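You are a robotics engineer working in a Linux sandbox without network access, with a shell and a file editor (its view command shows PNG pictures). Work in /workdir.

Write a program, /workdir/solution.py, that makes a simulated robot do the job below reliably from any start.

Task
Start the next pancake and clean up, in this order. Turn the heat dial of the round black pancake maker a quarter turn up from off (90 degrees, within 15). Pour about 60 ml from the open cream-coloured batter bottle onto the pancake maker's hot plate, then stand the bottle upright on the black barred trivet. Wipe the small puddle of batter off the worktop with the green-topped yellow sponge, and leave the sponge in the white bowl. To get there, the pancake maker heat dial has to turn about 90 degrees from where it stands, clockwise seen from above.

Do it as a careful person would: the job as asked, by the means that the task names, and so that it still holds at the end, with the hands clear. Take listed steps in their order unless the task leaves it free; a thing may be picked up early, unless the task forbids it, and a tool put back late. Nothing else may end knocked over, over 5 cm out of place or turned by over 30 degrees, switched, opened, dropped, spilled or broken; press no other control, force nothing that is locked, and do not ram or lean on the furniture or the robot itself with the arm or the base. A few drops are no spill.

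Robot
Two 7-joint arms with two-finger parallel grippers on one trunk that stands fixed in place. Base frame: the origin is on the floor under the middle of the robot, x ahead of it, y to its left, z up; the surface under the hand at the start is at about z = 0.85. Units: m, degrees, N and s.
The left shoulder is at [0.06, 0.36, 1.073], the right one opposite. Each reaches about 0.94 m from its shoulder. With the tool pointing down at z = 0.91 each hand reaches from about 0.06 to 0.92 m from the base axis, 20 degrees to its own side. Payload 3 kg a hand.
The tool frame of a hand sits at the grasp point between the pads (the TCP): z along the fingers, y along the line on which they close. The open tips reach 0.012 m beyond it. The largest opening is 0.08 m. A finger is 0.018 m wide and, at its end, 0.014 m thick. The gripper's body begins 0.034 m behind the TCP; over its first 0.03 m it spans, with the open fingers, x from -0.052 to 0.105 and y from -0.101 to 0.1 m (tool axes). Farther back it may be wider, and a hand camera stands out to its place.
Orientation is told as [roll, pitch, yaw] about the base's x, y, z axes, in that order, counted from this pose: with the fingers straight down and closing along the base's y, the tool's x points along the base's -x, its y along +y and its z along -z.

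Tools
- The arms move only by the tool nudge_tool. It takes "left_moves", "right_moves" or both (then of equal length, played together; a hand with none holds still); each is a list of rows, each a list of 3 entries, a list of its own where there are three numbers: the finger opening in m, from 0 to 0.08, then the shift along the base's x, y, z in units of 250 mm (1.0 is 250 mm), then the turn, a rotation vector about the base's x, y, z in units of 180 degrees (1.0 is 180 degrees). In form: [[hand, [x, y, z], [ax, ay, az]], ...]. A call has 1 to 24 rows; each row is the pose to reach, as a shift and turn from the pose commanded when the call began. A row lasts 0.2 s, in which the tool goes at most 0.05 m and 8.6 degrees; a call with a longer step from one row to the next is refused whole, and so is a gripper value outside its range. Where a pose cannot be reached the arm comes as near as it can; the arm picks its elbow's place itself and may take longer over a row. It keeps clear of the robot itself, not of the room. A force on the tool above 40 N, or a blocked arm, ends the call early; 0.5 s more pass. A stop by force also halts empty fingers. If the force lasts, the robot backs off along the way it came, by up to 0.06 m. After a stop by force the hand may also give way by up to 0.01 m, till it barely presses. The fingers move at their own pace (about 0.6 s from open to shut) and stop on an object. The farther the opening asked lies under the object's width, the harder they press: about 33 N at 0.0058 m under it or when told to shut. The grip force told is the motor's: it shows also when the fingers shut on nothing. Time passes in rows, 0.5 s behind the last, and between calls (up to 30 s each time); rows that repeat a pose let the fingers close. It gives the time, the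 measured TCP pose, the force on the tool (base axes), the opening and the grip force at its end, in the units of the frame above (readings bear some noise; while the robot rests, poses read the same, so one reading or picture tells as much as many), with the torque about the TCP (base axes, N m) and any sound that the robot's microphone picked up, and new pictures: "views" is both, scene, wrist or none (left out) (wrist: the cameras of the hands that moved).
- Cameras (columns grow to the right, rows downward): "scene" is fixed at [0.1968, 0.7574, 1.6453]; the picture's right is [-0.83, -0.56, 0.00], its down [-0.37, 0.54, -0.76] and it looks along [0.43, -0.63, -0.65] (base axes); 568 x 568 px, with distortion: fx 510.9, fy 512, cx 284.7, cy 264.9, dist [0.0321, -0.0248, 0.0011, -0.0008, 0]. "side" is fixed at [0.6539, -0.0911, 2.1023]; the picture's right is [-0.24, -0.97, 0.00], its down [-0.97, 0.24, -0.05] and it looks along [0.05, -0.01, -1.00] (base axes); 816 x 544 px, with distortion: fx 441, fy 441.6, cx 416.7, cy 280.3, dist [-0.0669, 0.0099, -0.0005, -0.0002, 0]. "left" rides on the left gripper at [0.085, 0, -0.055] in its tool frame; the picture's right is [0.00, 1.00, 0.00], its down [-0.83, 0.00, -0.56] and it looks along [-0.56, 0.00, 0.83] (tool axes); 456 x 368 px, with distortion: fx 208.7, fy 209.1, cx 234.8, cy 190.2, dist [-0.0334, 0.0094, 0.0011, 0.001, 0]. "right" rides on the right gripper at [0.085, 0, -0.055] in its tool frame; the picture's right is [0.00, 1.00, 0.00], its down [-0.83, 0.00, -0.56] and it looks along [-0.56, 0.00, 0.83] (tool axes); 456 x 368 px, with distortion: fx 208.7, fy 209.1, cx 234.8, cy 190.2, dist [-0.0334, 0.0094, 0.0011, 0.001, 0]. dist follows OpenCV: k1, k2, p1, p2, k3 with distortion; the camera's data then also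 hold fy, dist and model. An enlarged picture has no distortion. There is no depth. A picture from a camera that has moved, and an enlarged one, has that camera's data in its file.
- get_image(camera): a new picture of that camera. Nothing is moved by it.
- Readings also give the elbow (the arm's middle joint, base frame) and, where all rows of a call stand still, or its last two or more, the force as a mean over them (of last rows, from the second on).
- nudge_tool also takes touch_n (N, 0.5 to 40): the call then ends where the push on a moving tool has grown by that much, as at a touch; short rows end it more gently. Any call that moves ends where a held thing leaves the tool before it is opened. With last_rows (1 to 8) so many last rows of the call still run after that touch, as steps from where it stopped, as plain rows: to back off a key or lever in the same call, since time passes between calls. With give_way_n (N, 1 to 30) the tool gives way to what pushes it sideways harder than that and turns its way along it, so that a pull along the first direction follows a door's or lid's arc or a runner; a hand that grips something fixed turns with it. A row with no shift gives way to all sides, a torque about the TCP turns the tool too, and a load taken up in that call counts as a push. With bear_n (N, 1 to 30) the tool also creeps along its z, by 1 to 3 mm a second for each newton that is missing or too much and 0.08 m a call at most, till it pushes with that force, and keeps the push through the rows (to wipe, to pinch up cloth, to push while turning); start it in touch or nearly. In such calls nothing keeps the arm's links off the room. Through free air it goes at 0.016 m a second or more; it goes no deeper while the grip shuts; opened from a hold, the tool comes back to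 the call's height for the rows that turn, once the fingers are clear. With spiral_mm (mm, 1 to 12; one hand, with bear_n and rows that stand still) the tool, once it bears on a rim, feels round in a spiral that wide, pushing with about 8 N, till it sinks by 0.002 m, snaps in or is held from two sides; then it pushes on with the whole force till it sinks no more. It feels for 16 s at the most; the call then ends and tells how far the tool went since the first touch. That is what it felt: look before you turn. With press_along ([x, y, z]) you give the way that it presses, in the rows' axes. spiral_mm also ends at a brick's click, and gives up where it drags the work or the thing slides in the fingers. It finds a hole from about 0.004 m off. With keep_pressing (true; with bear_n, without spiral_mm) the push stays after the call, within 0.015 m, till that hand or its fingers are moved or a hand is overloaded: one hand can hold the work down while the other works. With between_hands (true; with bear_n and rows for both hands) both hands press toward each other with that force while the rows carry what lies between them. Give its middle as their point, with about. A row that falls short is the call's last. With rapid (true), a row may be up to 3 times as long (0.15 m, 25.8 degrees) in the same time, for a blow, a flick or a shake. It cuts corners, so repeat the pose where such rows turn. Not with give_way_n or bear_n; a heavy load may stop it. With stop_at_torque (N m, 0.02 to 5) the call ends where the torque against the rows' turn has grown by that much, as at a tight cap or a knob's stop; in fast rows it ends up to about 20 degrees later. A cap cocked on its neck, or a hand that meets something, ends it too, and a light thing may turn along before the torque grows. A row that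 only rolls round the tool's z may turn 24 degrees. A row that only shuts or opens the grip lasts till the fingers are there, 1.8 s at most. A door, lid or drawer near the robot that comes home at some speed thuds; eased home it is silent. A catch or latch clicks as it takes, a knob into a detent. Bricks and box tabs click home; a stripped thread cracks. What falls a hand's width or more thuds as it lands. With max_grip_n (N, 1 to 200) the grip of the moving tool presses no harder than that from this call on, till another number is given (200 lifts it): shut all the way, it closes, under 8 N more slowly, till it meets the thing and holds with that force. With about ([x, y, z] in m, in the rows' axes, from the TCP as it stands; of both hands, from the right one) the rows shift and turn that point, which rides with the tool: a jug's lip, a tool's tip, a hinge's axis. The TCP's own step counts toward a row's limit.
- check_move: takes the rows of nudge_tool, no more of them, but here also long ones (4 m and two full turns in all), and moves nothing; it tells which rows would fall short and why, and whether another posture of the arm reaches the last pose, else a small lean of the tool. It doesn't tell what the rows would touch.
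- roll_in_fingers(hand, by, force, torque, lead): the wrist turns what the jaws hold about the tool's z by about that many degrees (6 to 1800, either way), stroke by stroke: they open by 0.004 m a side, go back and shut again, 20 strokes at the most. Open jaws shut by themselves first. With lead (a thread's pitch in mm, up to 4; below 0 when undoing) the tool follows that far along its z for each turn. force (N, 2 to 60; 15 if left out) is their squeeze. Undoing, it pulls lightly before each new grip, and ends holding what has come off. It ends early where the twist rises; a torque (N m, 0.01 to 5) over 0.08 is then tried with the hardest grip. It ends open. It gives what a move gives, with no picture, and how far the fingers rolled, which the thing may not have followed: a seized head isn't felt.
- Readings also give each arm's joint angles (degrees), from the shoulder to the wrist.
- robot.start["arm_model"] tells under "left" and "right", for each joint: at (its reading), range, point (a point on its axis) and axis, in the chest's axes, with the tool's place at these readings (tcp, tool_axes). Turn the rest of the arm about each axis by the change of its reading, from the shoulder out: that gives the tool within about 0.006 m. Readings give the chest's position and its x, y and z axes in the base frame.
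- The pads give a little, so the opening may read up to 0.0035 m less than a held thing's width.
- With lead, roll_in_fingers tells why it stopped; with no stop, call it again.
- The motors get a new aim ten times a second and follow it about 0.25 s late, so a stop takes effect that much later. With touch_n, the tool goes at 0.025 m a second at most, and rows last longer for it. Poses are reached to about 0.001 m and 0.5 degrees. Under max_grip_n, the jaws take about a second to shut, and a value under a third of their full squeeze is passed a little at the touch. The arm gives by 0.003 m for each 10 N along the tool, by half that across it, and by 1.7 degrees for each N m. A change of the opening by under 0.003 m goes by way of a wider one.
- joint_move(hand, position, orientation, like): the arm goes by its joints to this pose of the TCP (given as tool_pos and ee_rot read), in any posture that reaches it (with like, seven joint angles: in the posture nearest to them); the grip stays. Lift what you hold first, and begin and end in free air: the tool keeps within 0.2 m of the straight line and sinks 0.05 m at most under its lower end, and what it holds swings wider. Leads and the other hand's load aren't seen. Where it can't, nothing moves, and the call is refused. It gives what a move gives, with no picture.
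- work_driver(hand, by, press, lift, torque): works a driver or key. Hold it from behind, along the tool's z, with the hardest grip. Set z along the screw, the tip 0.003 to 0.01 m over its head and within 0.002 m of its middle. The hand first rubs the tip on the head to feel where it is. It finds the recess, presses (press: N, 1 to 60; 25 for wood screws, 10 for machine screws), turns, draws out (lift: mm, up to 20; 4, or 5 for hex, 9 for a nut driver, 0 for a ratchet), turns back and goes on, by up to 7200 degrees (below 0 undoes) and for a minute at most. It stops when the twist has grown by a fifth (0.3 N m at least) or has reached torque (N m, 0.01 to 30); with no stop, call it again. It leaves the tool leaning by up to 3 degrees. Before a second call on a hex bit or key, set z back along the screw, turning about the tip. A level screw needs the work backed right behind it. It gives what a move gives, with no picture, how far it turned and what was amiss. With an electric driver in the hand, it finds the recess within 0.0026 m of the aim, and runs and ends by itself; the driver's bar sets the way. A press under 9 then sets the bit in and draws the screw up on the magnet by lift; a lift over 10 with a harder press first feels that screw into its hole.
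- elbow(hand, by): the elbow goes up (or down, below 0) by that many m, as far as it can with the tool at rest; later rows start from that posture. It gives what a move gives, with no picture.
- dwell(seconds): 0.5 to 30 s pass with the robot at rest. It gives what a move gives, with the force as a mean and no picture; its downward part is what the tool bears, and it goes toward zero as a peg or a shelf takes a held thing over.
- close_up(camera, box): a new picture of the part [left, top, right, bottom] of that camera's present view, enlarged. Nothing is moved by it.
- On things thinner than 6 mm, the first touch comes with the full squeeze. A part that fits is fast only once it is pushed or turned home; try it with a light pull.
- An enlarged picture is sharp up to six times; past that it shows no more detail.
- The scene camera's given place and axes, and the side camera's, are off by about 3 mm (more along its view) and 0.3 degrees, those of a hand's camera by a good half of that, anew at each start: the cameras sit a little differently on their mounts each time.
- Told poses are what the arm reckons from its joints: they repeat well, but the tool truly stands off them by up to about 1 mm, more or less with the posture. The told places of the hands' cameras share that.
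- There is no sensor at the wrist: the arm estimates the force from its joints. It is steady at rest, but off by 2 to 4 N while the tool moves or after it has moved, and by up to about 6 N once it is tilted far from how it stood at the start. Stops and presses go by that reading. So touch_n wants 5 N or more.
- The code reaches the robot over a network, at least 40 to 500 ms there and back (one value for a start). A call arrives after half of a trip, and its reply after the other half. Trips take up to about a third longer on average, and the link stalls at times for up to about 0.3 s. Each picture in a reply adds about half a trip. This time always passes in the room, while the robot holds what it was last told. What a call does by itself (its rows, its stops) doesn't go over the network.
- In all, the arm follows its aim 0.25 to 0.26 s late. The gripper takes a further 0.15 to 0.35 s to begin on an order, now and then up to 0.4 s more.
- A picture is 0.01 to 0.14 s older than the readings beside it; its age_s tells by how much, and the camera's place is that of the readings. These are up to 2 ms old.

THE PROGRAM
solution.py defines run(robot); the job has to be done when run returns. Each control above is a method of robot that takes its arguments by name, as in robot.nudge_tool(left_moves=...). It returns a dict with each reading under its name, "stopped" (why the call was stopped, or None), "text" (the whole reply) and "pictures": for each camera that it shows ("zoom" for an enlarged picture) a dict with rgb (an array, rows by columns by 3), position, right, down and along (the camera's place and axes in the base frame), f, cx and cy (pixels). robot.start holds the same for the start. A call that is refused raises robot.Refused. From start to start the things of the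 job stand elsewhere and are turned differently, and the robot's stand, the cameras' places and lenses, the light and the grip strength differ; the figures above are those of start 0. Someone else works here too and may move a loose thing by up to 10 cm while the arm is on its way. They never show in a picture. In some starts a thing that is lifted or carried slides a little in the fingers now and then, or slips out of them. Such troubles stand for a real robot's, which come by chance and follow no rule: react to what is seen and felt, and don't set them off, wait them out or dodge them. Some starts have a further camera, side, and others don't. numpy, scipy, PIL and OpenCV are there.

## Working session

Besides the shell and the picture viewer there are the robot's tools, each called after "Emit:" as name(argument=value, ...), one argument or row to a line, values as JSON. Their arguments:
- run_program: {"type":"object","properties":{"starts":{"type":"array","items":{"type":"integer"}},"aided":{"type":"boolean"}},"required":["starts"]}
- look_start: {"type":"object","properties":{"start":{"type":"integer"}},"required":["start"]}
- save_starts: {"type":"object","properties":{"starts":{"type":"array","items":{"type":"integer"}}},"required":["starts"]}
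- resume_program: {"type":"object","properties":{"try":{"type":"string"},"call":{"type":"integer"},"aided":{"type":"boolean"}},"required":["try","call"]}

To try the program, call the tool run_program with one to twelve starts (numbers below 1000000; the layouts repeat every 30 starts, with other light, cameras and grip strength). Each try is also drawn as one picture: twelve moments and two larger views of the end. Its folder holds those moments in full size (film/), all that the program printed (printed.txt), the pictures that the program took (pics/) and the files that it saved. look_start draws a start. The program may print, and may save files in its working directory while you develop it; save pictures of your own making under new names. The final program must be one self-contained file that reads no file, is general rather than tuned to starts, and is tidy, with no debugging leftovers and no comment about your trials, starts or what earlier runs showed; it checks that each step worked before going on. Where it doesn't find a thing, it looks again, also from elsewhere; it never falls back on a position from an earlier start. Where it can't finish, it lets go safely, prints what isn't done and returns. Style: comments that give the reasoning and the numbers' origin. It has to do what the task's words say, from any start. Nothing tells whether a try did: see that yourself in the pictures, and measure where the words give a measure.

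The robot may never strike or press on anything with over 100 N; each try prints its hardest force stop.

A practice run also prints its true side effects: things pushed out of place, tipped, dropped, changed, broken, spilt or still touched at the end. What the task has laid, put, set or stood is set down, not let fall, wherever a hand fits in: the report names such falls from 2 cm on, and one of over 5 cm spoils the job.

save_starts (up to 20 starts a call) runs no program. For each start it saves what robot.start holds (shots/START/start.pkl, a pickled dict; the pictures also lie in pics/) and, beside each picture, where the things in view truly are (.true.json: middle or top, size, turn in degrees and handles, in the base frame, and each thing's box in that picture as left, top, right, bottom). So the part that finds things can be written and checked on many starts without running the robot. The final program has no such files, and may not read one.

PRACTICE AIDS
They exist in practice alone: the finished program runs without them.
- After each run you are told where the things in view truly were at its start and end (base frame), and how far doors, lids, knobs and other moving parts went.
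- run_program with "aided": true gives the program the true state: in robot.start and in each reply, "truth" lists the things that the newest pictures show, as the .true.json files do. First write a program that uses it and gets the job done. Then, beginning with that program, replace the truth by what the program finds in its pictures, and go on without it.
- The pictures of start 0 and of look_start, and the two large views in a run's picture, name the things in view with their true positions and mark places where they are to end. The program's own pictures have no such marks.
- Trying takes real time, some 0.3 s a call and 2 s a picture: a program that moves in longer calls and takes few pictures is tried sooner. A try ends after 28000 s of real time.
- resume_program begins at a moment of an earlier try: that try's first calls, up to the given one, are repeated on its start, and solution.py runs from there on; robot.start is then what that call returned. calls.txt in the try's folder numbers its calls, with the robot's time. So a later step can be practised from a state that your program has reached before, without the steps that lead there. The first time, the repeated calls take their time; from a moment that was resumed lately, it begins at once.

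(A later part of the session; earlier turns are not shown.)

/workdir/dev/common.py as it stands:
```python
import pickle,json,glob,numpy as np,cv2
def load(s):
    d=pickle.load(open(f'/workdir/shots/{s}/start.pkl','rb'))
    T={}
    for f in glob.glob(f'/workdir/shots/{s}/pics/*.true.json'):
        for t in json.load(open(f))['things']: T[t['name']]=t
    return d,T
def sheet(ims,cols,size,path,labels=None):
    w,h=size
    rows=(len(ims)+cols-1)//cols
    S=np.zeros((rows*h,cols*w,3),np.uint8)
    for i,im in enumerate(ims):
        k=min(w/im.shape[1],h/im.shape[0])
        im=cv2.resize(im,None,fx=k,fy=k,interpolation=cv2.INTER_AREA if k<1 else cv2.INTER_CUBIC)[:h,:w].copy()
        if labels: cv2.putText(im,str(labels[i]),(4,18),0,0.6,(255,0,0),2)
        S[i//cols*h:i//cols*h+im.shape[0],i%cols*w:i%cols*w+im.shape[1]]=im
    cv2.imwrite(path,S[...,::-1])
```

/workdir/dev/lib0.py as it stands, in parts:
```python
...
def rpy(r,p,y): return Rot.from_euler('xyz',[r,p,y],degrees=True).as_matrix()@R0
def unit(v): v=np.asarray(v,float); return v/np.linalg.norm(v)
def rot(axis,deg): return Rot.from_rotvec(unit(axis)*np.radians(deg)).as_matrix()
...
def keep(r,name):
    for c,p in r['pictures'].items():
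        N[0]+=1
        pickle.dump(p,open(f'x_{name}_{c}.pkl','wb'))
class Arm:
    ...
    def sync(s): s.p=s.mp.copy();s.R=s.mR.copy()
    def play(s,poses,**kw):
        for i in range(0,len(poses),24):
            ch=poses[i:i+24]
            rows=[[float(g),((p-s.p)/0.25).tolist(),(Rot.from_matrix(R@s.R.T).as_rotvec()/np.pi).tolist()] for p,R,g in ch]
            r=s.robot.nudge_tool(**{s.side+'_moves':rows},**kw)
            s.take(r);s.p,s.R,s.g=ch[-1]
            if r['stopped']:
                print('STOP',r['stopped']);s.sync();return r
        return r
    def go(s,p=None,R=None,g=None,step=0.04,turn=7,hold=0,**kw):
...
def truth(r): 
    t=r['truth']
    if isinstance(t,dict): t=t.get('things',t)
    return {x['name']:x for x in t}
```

View /workdir/view/a.png

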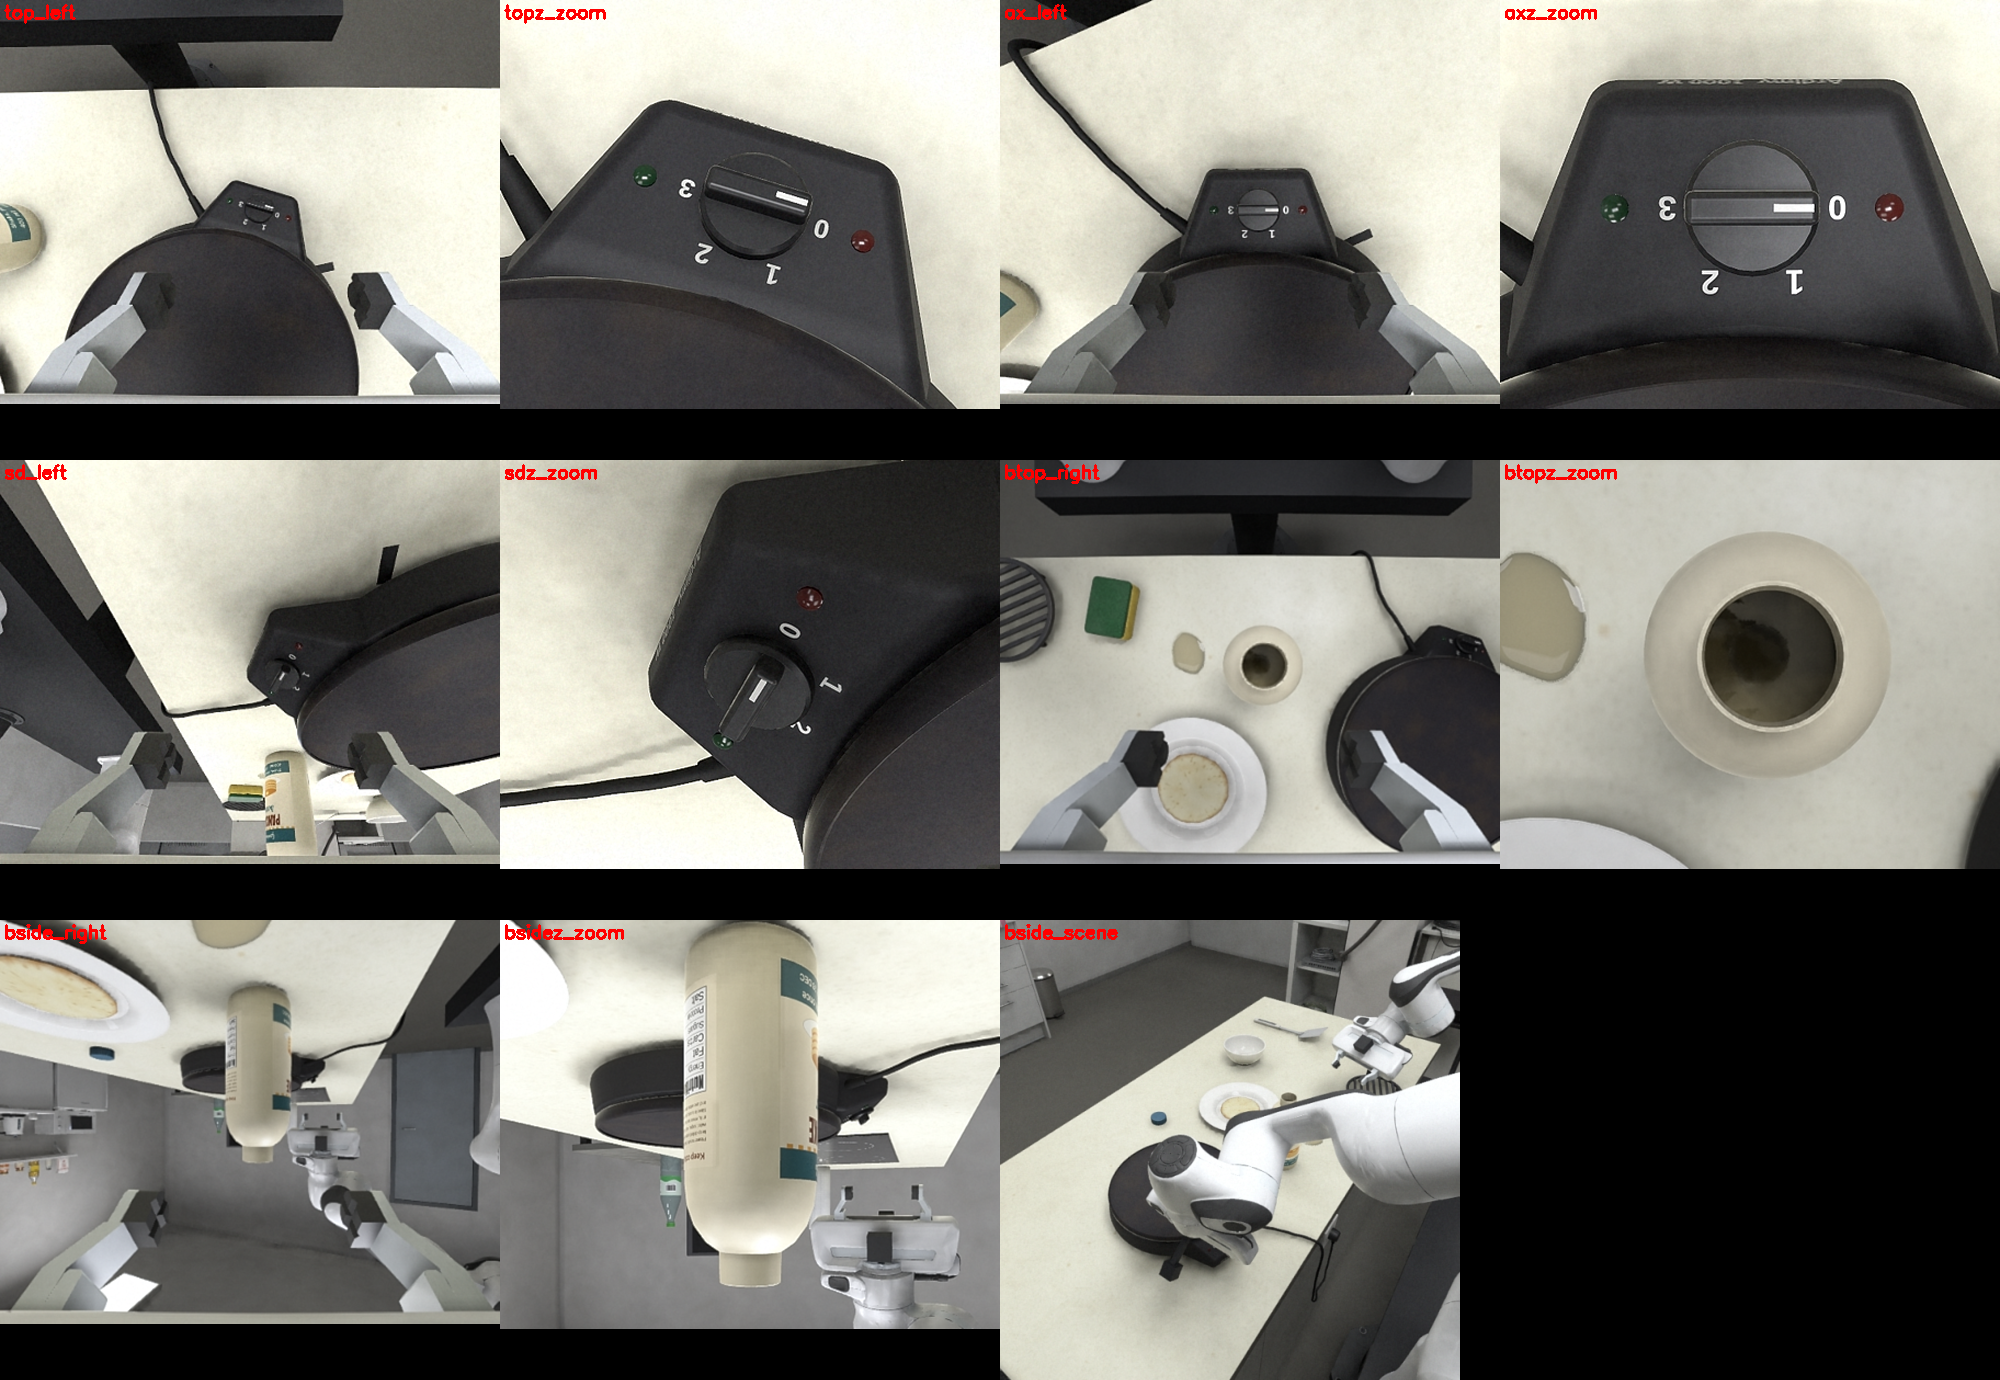

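```bash
cd /workdir/dev && cat >> common.py <<'E'
def K(p): return np.array([[p['f'],0,p['cx']],[0,p.get('fy',p['f']),p['cy']],[0,0,1.]])
def axes(p): return np.array([p['right'],p['down'],p['along']])
def rays(p,uv):
    uv=np.array(uv,float).reshape(-1,1,2)
    n=cv2.undistortPoints(uv,K(p),np.array(p.get('dist',np.zeros(5)),float)).reshape(-1,2)
    d=np.c_[n,np.ones(len(n))]@axes(p)
    return d/np.linalg.norm(d,axis=1)[:,None]
def proj(p,X):
    c=(np.array(X,float).reshape(-1,3)-p['position'])@axes(p).T
    return cv2.projectPoints(c,np.zeros(3),np.zeros(3),K(p),np.array(p.get('dist',np.zeros(5)),float))[0].reshape(-1,2)
def tri(obs):
    A=np.zeros((3,3));b=np.zeros(3)
    for p,uv in obs:
        d=rays(p,uv)[0];M=np.eye(3)-np.outer(d,d);A+=M;b+=M@p['position']
    return np.linalg.solve(A,b)
def P(run,n): return pickle.load(open(glob.glob(f'/workdir/runs/{run:03d}_*')[0]+f'/x_{n}.pkl','rb'))
E
cat > m1.py <<'E'
from common import *
np.set_printoptions(precision=4,suppress=True)
ps=[P(3,n) for n in('topz_zoom','axz_zoom','sdz_zoom')]
k=456/500
marks={'ptr':[(292,199),(294,208),(259,231)],'0':[(321,228),(337,208),(290,171)],'3':[(187,187),(167,208),None],'1':[(273,273),(294,281),(331,224)],'2':[(202,253),(210,281),None],'red':[(362,241),(389,208),(310,138)],'green':[(145,176),(114,208),None]}
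piv=np.array([0.508,0.341,0.888]);n=-np.array([0.38,-0.12,-0.92]);n/=np.linalg.norm(n)
lat=np.cross(n,[0,0,1]);lat/=np.linalg.norm(lat);up=np.cross(lat,n)
for m,uv in marks.items():
    X=tri([(p,np.array(u)*k) for p,u in zip(ps,uv) if u]);print(m,X,np.array([lat,up,n])@(X-piv))
p=P(3,'bsidez_zoom');cv2.imwrite('../view/a.png',cv2.resize(p['rgb'][::-1,::-1,::-1],None,fx=3,fy=3,interpolation=cv2.INTER_CUBIC))
b=np.array([0.541,0.017])
g=p['rgb'].astype(float)
v=np.r_[b-p['position'][:2],0];v/=np.linalg.norm(v);s=np.cross(v,[0,0,1])
from scipy.ndimage import map_coordinates as mc
for z in list(np.arange(0.85,0.875,0.003))+list(np.arange(0.99,1.066,0.002)):
    rr=np.arange(-0.05,0.05,0.0002)
    uv=proj(p,np.r_[b,z]+rr[:,None]*s)
    c=np.array([mc(g[...,i],[uv[:,1],uv[:,0]],order=1) for i in range(3)]).T
    y=(c[:,0]-c[:,2])/c.sum(1)>0.022
    i=np.where(y)[0]
    if len(i): print(round(z-0.85,3),round(rr[i[0]],4),round(rr[i[-1]],4),round((rr[i[-1]]-rr[i[0]])/2,4))
E
python3 m1.py
```

```text
ptr [0.5051 0.3537 0.9047] [0.0112 0.0006 0.0179]
0 [0.5138 0.363  0.8913] [0.0227 0.0003 0.0035]
3 [0.5009 0.3232 0.8914] [-0.0191  0.      0.0037]
1 [0.5265 0.3483 0.8979] [0.0125 0.0181 0.003 ]
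2 [0.5202 0.3281 0.8973] [-0.0087  0.0179  0.0024]
red [0.5176 0.3751 0.8911] [0.0355 0.0002 0.0033]
green [0.4975 0.3106 0.8903] [-0.0322  0.0001  0.0025]
0.0 -0.05 0.0498 0.0499
0.003 -0.05 0.0498 0.0499
0.006 -0.0494 0.0498 0.0496
0.009 -0.0486 0.0498 0.0492
0.012 -0.05 0.0498 0.0499
0.015 -0.05 0.0498 0.0499
0.018 -0.0468 0.0498 0.0483
0.021 -0.0178 0.0498 0.0338
0.024 -0.018 0.046 0.032
0.14 -0.0172 0.0456 0.0314
0.142 -0.0172 0.0456 0.0314
0.144 -0.0182 0.0456 0.0319
0.146 -0.0386 0.0454 0.042
0.148 -0.0412 0.0454 0.0433
0.15 -0.041 0.0454 0.0432
0.152 -0.0408 0.0452 0.043
0.154 -0.0404 0.0448 0.0426
0.156 -0.0404 0.0448 0.0426
0.158 -0.04 0.0446 0.0423
0.16 -0.0398 0.0444 0.0421
0.162 -0.0394 0.0438 0.0416
0.164 -0.0388 0.0436 0.0412
0.166 -0.0382 0.0432 0.0407
0.168 -0.0374 0.0422 0.0398
0.17 -0.05 0.0416 0.0458
0.172 -0.0362 0.0408 0.0385
0.174 -0.0358 0.0402 0.038
0.176 -0.0348 0.0394 0.0371
0.178 -0.0338 0.0386 0.0362
0.18 -0.032 0.037 0.0345
0.182 -0.0308 0.0354 0.0331
0.184 -0.027 0.0336 0.0303
0.186 -0.0242 0.0324 0.0283
0.188 0.0022 0.0304 0.0141
0.19 0.002 0.0282 0.0131
0.192 -0.0004 0.025 0.0127
0.194 -0.0188 0.0232 0.021
0.196 -0.0188 0.0226 0.0207
0.198 -0.0188 0.0226 0.0207
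0.2 -0.0186 0.0228 0.0207
0.202 -0.0186 0.0228 0.0207
0.204 -0.0186 0.0226 0.0206
0.206 -0.0186 0.0226 0.0206
0.208 -0.0184 0.0226 0.0205
0.21 -0.0184 0.0224 0.0204
0.212 -0.0182 0.0222 0.0202
0.214 -0.015 0.02 0.0175
0.216 0.0016 0.0038 0.0011
```

View /workdir/view/a.png

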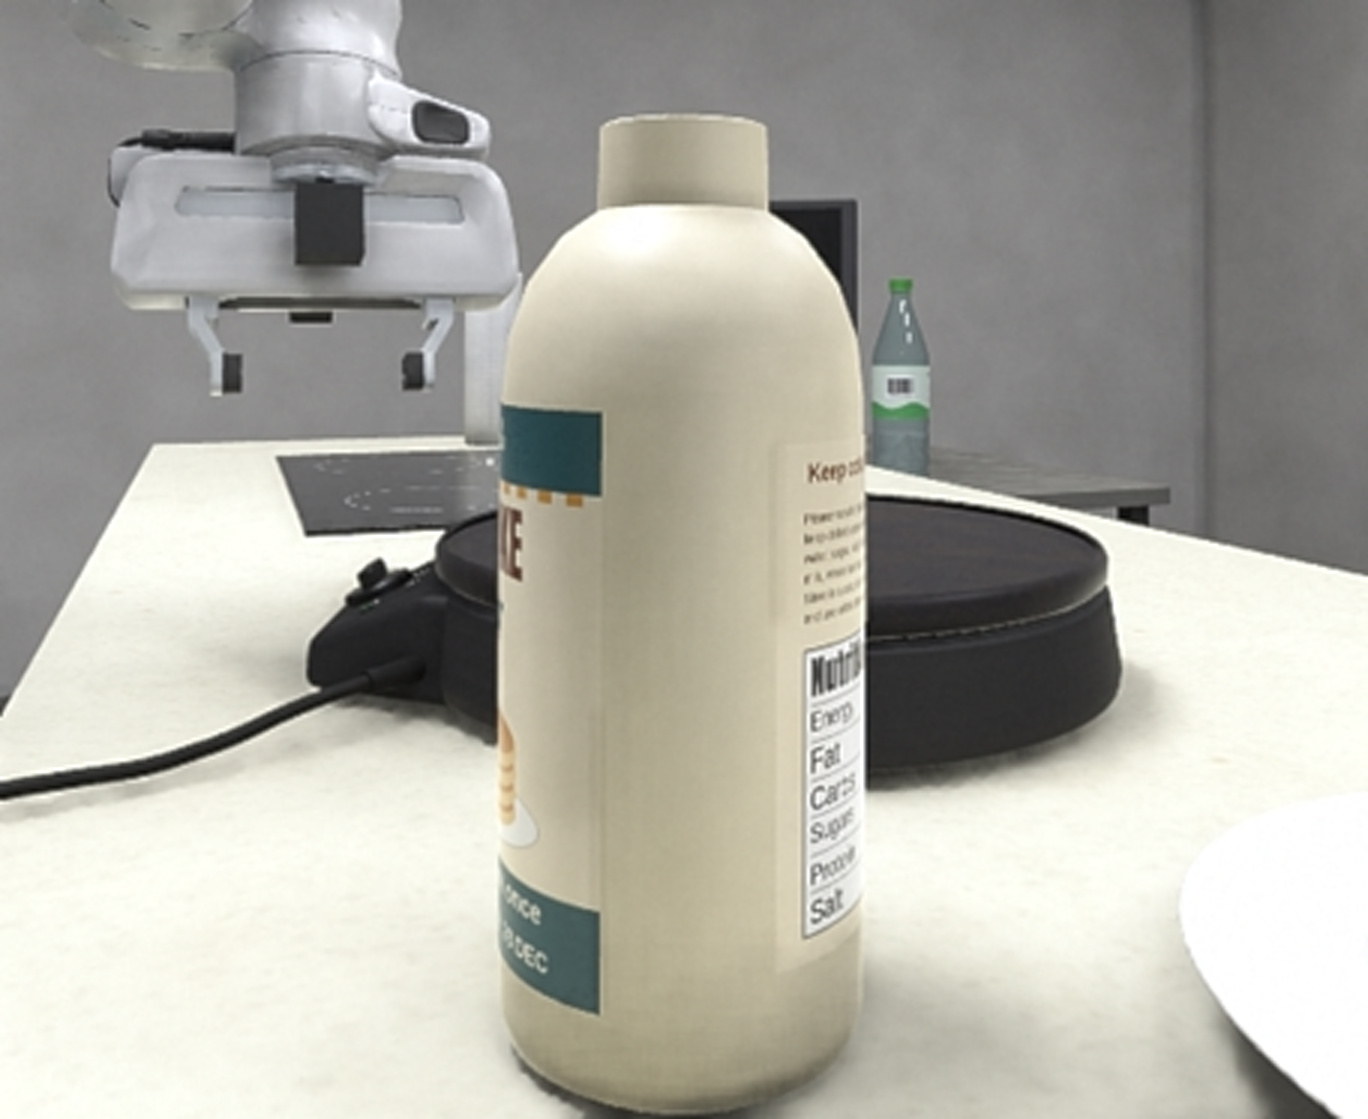

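```bash
cd /workdir && python3 - <<'E'
s=open('dev/lib0.py').read()
s=s.replace("""            if r['stopped']:
""","""            ex=[l for l in r['text'].split('\\n') if not l.startswith(('left_','right_','chest','t:')) and 'joints allow' not in l]
            if ex: print('   EXTRA',ex)
            if any('short' in l for l in ex): s.sync()
            if r['stopped']:
""")
s+='''
def frame(z,x):
    z=unit(z);x=unit(np.array(x)-z*np.dot(x,z));return np.c_[x,np.cross(z,x),z]
def azv(a): return np.array([np.cos(np.radians(a)),np.sin(np.radians(a)),0])
UP=np.array([0,0,1.])
def bt(r):
    t=truth(r).get('batter bottle')
    if t: print('    bottle',t['centre'],'tilt',t.get('tilt'),t.get('foot_top_z'),{k:v for k,v in t.items() if k not in('name','centre','tilt','foot_top_z','size','yaw')})
'''
open('dev/lib0.py','w').write(s)
E
cat > dev/e2.py <<'E'
def run(robot):
    T=truth(robot.start)
    L=Arm(robot,'left');Rr=Arm(robot,'right')
    d=T['pancake maker heat dial'];ax=unit(d['axis']);pv=np.array(d['pivot'])
    R=frame(ax,azv(253))
    L.go(pv-ax*0.08,R,0.03)
    r=L.go(pv-ax*0.0195,step=0.01,touch_n=6,views='wrist');keep(r,'d0')
    r=L.go(g=0,hold=3,max_grip_n=15,views='wrist');keep(r,'d1')
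    r=L.go(R=rot(ax,90)@R,turn=6,views='wrist');keep(r,'d2');print(truth(r)['pancake maker heat dial'])
    L.go(g=0.03,hold=2,max_grip_n=200)
    r=L.go(pv-ax*0.12,views='wrist');keep(r,'d3');print(truth(r)['pancake maker heat dial'])
    L.go([0.52,0.3,1.17])
    b=np.array(T['batter bottle']['centre']);neck=np.r_[b[:2],0.85+0.204]
    az=45;al=60
    z=azv(az)*np.sin(np.radians(al))-UP*np.cos(np.radians(al))
    R=frame(z,UP)
    L.go(neck+UP*0.1,R,0.08)
    r=L.go(neck,step=0.01,views='both');keep(r,'b0')
    r=L.go(g=0,hold=4,views='wrist');keep(r,'b1');bt(r)
    r=L.go(neck+UP*0.03,step=0.01,hold=3,views='wrist');keep(r,'b2');bt(r)
    r=L.go(neck+UP*0.11,step=0.02,hold=3,views='wrist');bt(r)
    R=rot(UP,45)@R
    r=L.go([0.68,0.29,L.p[2]],R,step=0.02,hold=3,views='both');bt(r);keep(r,'b3')
    for a in range(10,61,10):
        r=L.go(R=rot([-1,0,0],a)@R,turn=3,hold=3,views='both');bt(r);keep(r,f't{a}')
E
cat dev/lib0.py dev/e2.py > solution.py
```

```text
(no output)
```

Emit:
run_program(
  starts=[0],
  aided=true,
)

```text
start 0: the program ran to its end; ended at 55 s after 19 calls; force stops 0; side effects: batter is still touched; sponge was laid on the spill, not wiped over it; batter does not stay where it was left; picture: runs/004_start0/film.png
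truly, at the start (base frame, m): pancake maker heat dial middle [0.506, 0.342, 0.894], turned to 0.0 degrees (shut 0.0, open 180.0); batter bottle middle [0.541, 0.017, 0.956], turned -113.0 degrees; pancake maker middle [0.659, 0.295, 0.883], turned 163.0 degrees; trivet middle [0.447, -0.428, 0.859], turned 113.0 degrees; sponge middle [0.447, -0.233, 0.866]; cereal bowl middle [0.909, -0.358, 0.884], turned 102.0 degrees; pancake middle [0.756, -0.1, 0.86]; dinner plate middle [0.755, -0.1, 0.861], turned 180.0 degrees
truly, at the end (base frame, m): pancake maker heat dial middle [0.506, 0.342, 0.894], turned to 89.9 degrees (shut 0.0, open 180.0); batter bottle middle [0.681, 0.268, 1.059], turned -75.0 degrees; pancake maker middle [0.659, 0.295, 0.883], turned 163.0 degrees; trivet middle [0.447, -0.428, 0.859], turned 113.0 degrees; sponge middle [0.447, -0.233, 0.866]; cereal bowl middle [0.909, -0.358, 0.884], turned 102.0 degrees; pancake middle [0.756, -0.1, 0.86]; dinner plate middle [0.755, -0.1, 0.861], turned 180.0 degrees; bottle cap middle [0.93, 0.08, 0.859], turned -180.0 degrees
truly, parts that move: pancake maker heat dial turns from 0 (shut) to 180 (open) degrees: 0 at the start, 0 to 89.9 on the way, 89.9 at the end
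1536] err 0.5mm 0.3deg open 0.0796 gf 0.1 F [0.  1.8 3.2] M [-0.29  0.14 -0.25] q [13.8, 10.3, 41.7, 106.4, -65.1, 88.9, -62.8]
t=26.2 left at [0.5415 0.0172 1.0532] err 1.0mm 0.3deg open 0.0796 gf 0.1 F [-0.2  0.9  3.7] M [-0.33  0.14 -0.05] q [13.7, 18.1, 41.8, 111.6, -70.5, 86.4, -51.8]
t=29.5 left at [0.5412 0.0175 1.0554] err 1.5mm 0.3deg open 0.0403 gf 32.6 F [-0.1  2.2  8.4] M [-0.31  0.11 -0.07] q [13.6, 17.7, 41.9, 111.7, -70.4, 86.1, -52.0]
    bottle [0.54, 0.017, 0.956] tilt 0 [0.85, 1.062] {}
t=31.9 left at [0.541  0.0172 1.0834] err 0.6mm 0.1deg open 0.0403 gf 33.2 F [ 0.5  2.7 -1.3] M [-0.25  0.12 -0.18] q [13.3, 15.2, 42.2, 110.6, -68.6, 86.6, -55.3]
    bottle [0.54, 0.016, 0.984] tilt 0 [0.878, 1.09] {}
t=34.5 left at [0.5416 0.017  1.1639] err 0.6mm 0.1deg open 0.0403 gf 32.1 F [ 0.4  1.6 -1.3] M [-0.24  0.13 -0.19] q [12.8, 9.7, 42.6, 105.8, -64.8, 89.0, -64.0]
    bottle [0.54, 0.016, 1.065] tilt 0 [0.958, 1.171] {}
t=39.4 left at [0.6804 0.2902 1.1634] err 0.7mm 0.3deg open 0.0389 gf 31.4 F [ 0.4  0.5 -2. ] M [-0.11 -0.09 -0.1 ] q [1.2, 24.6, 28.2, 84.0, -63.2, 106.5, -60.0]
    bottle [0.681, 0.288, 1.055] tilt 1 [0.949, 1.162] {}
t=42.0 left at [0.6805 0.29   1.1636] err 0.6mm 0.3deg open 0.0389 gf 31.9 F [ 0.5  1.1 -3.9] M [ 0.04 -0.04 -0.12] q [-2.5, 22.3, 29.6, 84.0, -55.0, 101.3, -61.4]
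    bottle [0.681, 0.275, 1.056] tilt 7 [0.945, 1.168] {}
t=44.4 left at [0.6804 0.2903 1.1639] err 0.5mm 0.1deg open 0.0389 gf 31.2 F [-0.3  1.5 -2.3] M [-0.13 -0.18 -0.21] q [-6.5, 20.2, 30.8, 84.2, -46.4, 96.5, -63.5]
    bottle [0.681, 0.278, 1.056] tilt 4 [0.947, 1.166] {}
t=46.9 left at [0.6806 0.2904 1.1638] err 0.7mm 0.2deg open 0.0389 gf 31.1 F [-0.9  1.6 -1.5] M [-0.15 -0.14 -0.09] q [-10.7, 18.0, 31.7, 85.4, -37.4, 91.1, -66.1]
    bottle [0.681, 0.275, 1.057] tilt 5 [0.947, 1.166] {}
t=49.4 left at [0.68   0.2901 1.1641] err 0.1mm 0.1deg open 0.0389 gf 31.5 F [ 0.6  2.3 -2.3] M [-0.18  0.1  -0.05] q [-15.1, 15.9, 32.5, 87.0, -27.6, 86.1, -69.8]
    bottle [0.68, 0.269, 1.058] tilt 7 [0.947, 1.169] {}
t=51.9 left at [0.6801 0.2901 1.1635] err 0.5mm 0.2deg open 0.0389 gf 31.3 F [-0.9  2.  -2.3] M [-0.22  0.01 -0.02] q [-19.1, 14.5, 33.0, 88.5, -17.8, 82.1, -74.1]
    bottle [0.68, 0.268, 1.058] tilt 6 [0.947, 1.169] {}
t=54.4 left at [0.6805 0.2903 1.1638] err 0.6mm 0.1deg open 0.0389 gf 30.7 F [-0.8  0.2 -2.7] M [ 0.05 -0.02 -0.16] q [-22.9, 13.4, 33.4, 89.9, -7.4, 78.9, -78.9]
    bottle [0.681, 0.268, 1.059] tilt 5 [0.949, 1.169] {}
```

```bash
cd /workdir && head -22 runs/004_start0/printed.txt | cut -c1-250; cd dev; python3 -c "
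from common import *
n=['d0_left','d1_left','d2_left','d3_left','b0_left','b0_scene','b1_left','b2_left','b3_left','b3_scene','t60_left','t60_scene']
sheet([P(4,k)['rgb'] for k in n],4,(480,440),'../view/a.png',n)
"
```

```text
t=2.9 left at [0.4777 0.351  0.961 ] err 0.6mm 0.3deg open 0.0303 gf 0.1 F [ 0.6 -0.4  2.4] M [0.08 0.12 0.07] q [3.4, -17.6, 0.7, 164.3, 27.1, 11.6, 51.6]
t=6.1 left at [0.5008 0.3434 0.9061] err 0.3mm 0.2deg open 0.0303 gf 0.1 F [0.2 2.  2.2] M [-0.27  0.11 -0.03] q [19.6, -2.3, -9.2, 157.0, 56.3, 3.1, 27.6]
t=9.0 left at [0.5006 0.3435 0.906 ] err 0.2mm 0.2deg open 0.0078 gf 16.9 F [0.9 1.4 2. ] M [-0.08  0.11  0.03] q [19.5, -2.3, -9.2, 157.1, 56.0, 3.1, 27.8]
t=12.9 left at [0.5008 0.3432 0.9061] err 0.3mm 0.1deg open 0.0078 gf 16.3 F [-1.1  0.5  3.9] M [-0.18  0.06 -0.03] q [23.2, -2.4, -13.1, 157.3, 53.7, 3.1, -60.2]
{'name': 'pancake maker heat dial', 'centre': [0.506, 0.342, 0.894], 'handles': [[0.504, 0.342, 0.898]], 'moves': 'turns', 'axis': [0.38, -0.12, -0.92], 'pivot': [0.508, 0.341, 0.888], 'now': 89.9, 'shut_open': [0.0, 180.0]}
t=15.0 left at [0.5006 0.3435 0.9059] err 0.2mm 0.2deg open 0.0299 gf 0.1 F [-1.6  2.   2.8] M [-0.16  0.09 -0.02] q [23.2, -2.4, -13.1, 157.3, 54.0, 3.0, -60.3]
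t=16.4 left at [0.4625 0.3564 0.998 ] err 1.0mm 0.3deg open 0.0299 gf 0.1 F [1.6 0.8 0.5] M [-0.07  0.13 -0.11] q [2.1, -27.3, -1.2, 165.9, 17.6, 19.7, -31.4]
{'name': 'pancake maker heat dial', 'centre': [0.506, 0.342, 0.894], 'handles': [[0.504, 0.342, 0.898]], 'moves': 'turns', 'axis': [0.38, -0.12, -0.92], 'pivot': [0.508, 0.341, 0.888], 'now': 89.9, 'shut_open': [0.0, 180.0]}
t=18.3 left at [0.52   0.3002 1.1704] err 0.4mm 0.3deg open 0.0299 gf 0.0 F [1.  2.2 0.9] M [-0.2   0.16 -0.06] q [-2.5, -30.1, 7.8, 140.8, 12.0, 46.7, -18.2]
t=23.2 left at [0.5409 0.0167 1.1536] err 0.5mm 0.3deg open 0.0796 gf 0.1 F [0.  1.8 3.2] M [-0.29  0.14 -0.25] q [13.8, 10.3, 41.7, 106.4, -65.1, 88.9, -62.8]
t=26.2 left at [0.5415 0.0172 1.0532] err 1.0mm 0.3deg open 0.0796 gf 0.1 F [-0.2  0.9  3.7] M [-0.33  0.14 -0.05] q [13.7, 18.1, 41.8, 111.6, -70.5, 86.4, -51.8]
t=29.5 left at [0.5412 0.0175 1.0554] err 1.5mm 0.3deg open 0.0403 gf 32.6 F [-0.1  2.2  8.4] M [-0.31  0.11 -0.07] q [13.6, 17.7, 41.9, 111.7, -70.4, 86.1, -52.0]
    bottle [0.54, 0.017, 0.956] tilt 0 [0.85, 1.062] {}
t=31.9 left at [0.541  0.0172 1.0834] err 0.6mm 0.1deg open 0.0403 gf 33.2 F [ 0.5  2.7 -1.3] M [-0.25  0.12 -0.18] q [13.3, 15.2, 42.2, 110.6, -68.6, 86.6, -55.3]
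    bottle [0.54, 0.016, 0.984] tilt 0 [0.878, 1.09] {}
t=34.5 left at [0.5416 0.017  1.1639] err 0.6mm 0.1deg open 0.0403 gf 32.1 F [ 0.4  1.6 -1.3] M [-0.24  0.13 -0.19] q [12.8, 9.7, 42.6, 105.8, -64.8, 89.0, -64.0]
    bottle [0.54, 0.016, 1.065] tilt 0 [0.958, 1.171] {}
t=39.4 left at [0.6804 0.2902 1.1634] err 0.7mm 0.3deg open 0.0389 gf 31.4 F [ 0.4  0.5 -2. ] M [-0.11 -0.09 -0.1 ] q [1.2, 24.6, 28.2, 84.0, -63.2, 106.5, -60.0]
    bottle [0.681, 0.288, 1.055] tilt 1 [0.949, 1.162] {}
t=42.0 left at [0.6805 0.29   1.1636] err 0.6mm 0.3deg open 0.0389 gf 31.9 F [ 0.5  1.1 -3.9] M [ 0.04 -0.04 -0.12] q [-2.5, 22.3, 29.6, 84.0, -55.0, 101.3, -61.4]
    bottle [0.681, 0.275, 1.056] tilt 7 [0.945, 1.168] {}
t=44.4 left at [0.6804 0.2903 1.1639] err 0.5mm 0.1deg open 0.0389 gf 31.2 F [-0.3  1.5 -2.3] M [-0.13 -0.18 -0.21] q [-6.5, 20.2, 30.8, 84.2, -46.4, 96.5, -63.5]
```

View /workdir/view/a.png

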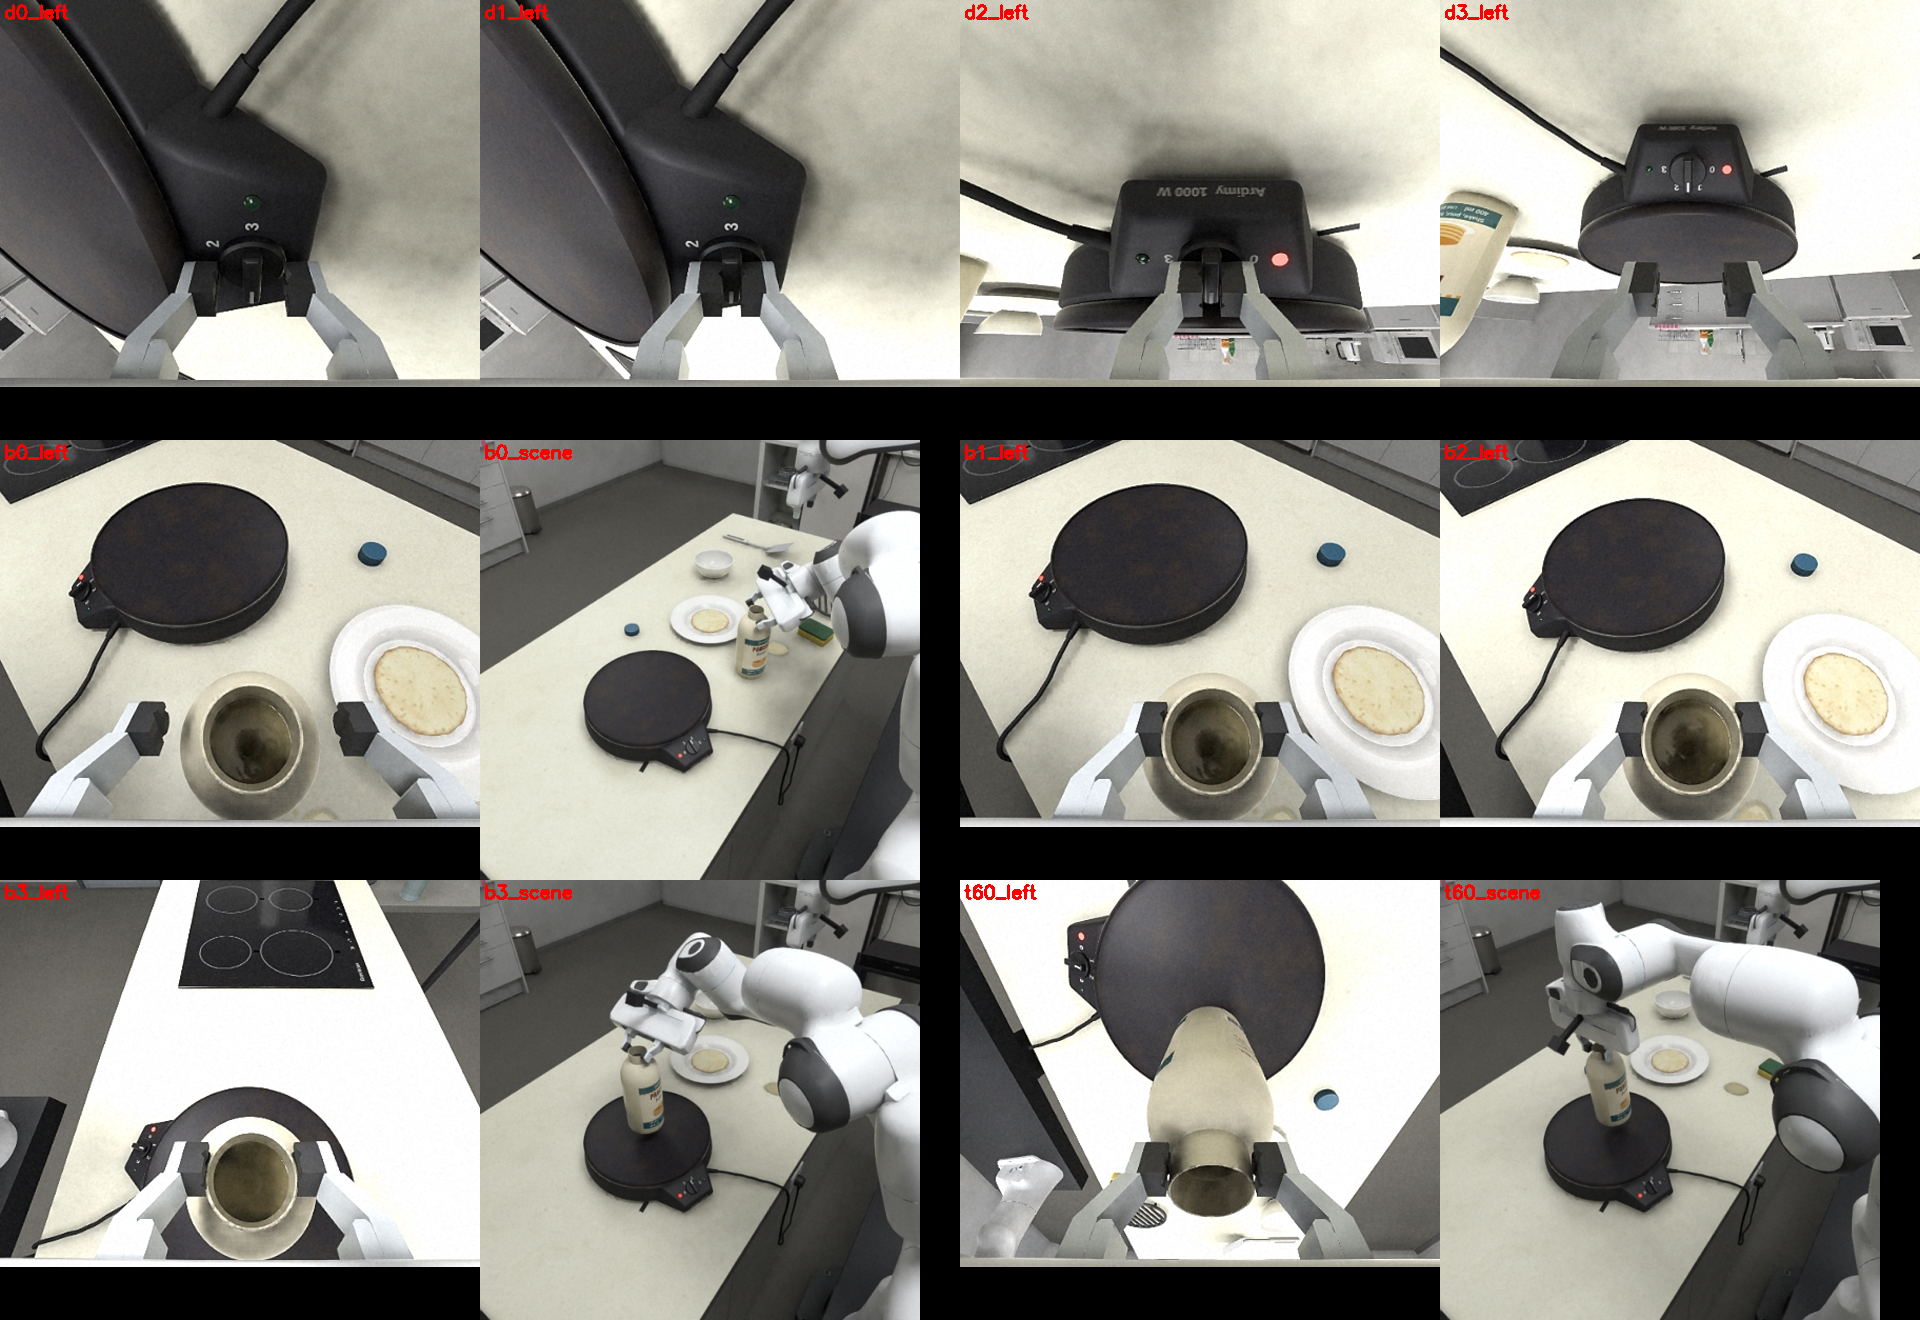

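```bash
cd /workdir && cat > dev/e3.py <<'E'
def run(robot):
    T=truth(robot.start)
    L=Arm(robot,'left');Rr=Arm(robot,'right')
    b=np.array(T['batter bottle']['centre']);c=np.r_[b[:2],0.85+0.095]
    az=55
    z=azv(az)
    R=frame(z,UP)
    L.go([0.5,0.5,1.25])
    A=Rr
    A.go([0.5,-0.15,1.2],rpy(0,0,110))
    A.go([0.5,-0.1,1.2],rpy(0,0,180+az-15))
    A.go(c-z*0.08+UP*0.15,R,0.08)
    r=A.go(c-z*0.08,views='both');keep(r,'b0')
    r=A.go(c-z*0.026,step=0.01,views='both');keep(r,'b1');bt(r)
    r=A.go(g=0,hold=4,views='both');keep(r,'b2');bt(r)
    r=A.go(A.p+UP*0.015,step=0.005,hold=3,views='both');keep(r,'b3');bt(r)
    for i in range(3):
        robot.dwell(seconds=20)
        r=A.go(hold=1,views='scene');bt(r)
    r=A.go(A.p+UP*0.03,step=0.01,hold=3,views='scene');bt(r)
    for a in range(15,61,15):
        r=A.go(R=rot(z,-a)@R,turn=3,hold=3,views='both');bt(r);keep(r,f't{a}')
E
cat dev/lib0.py dev/e3.py > solution.py
```

```text
(no output)
```

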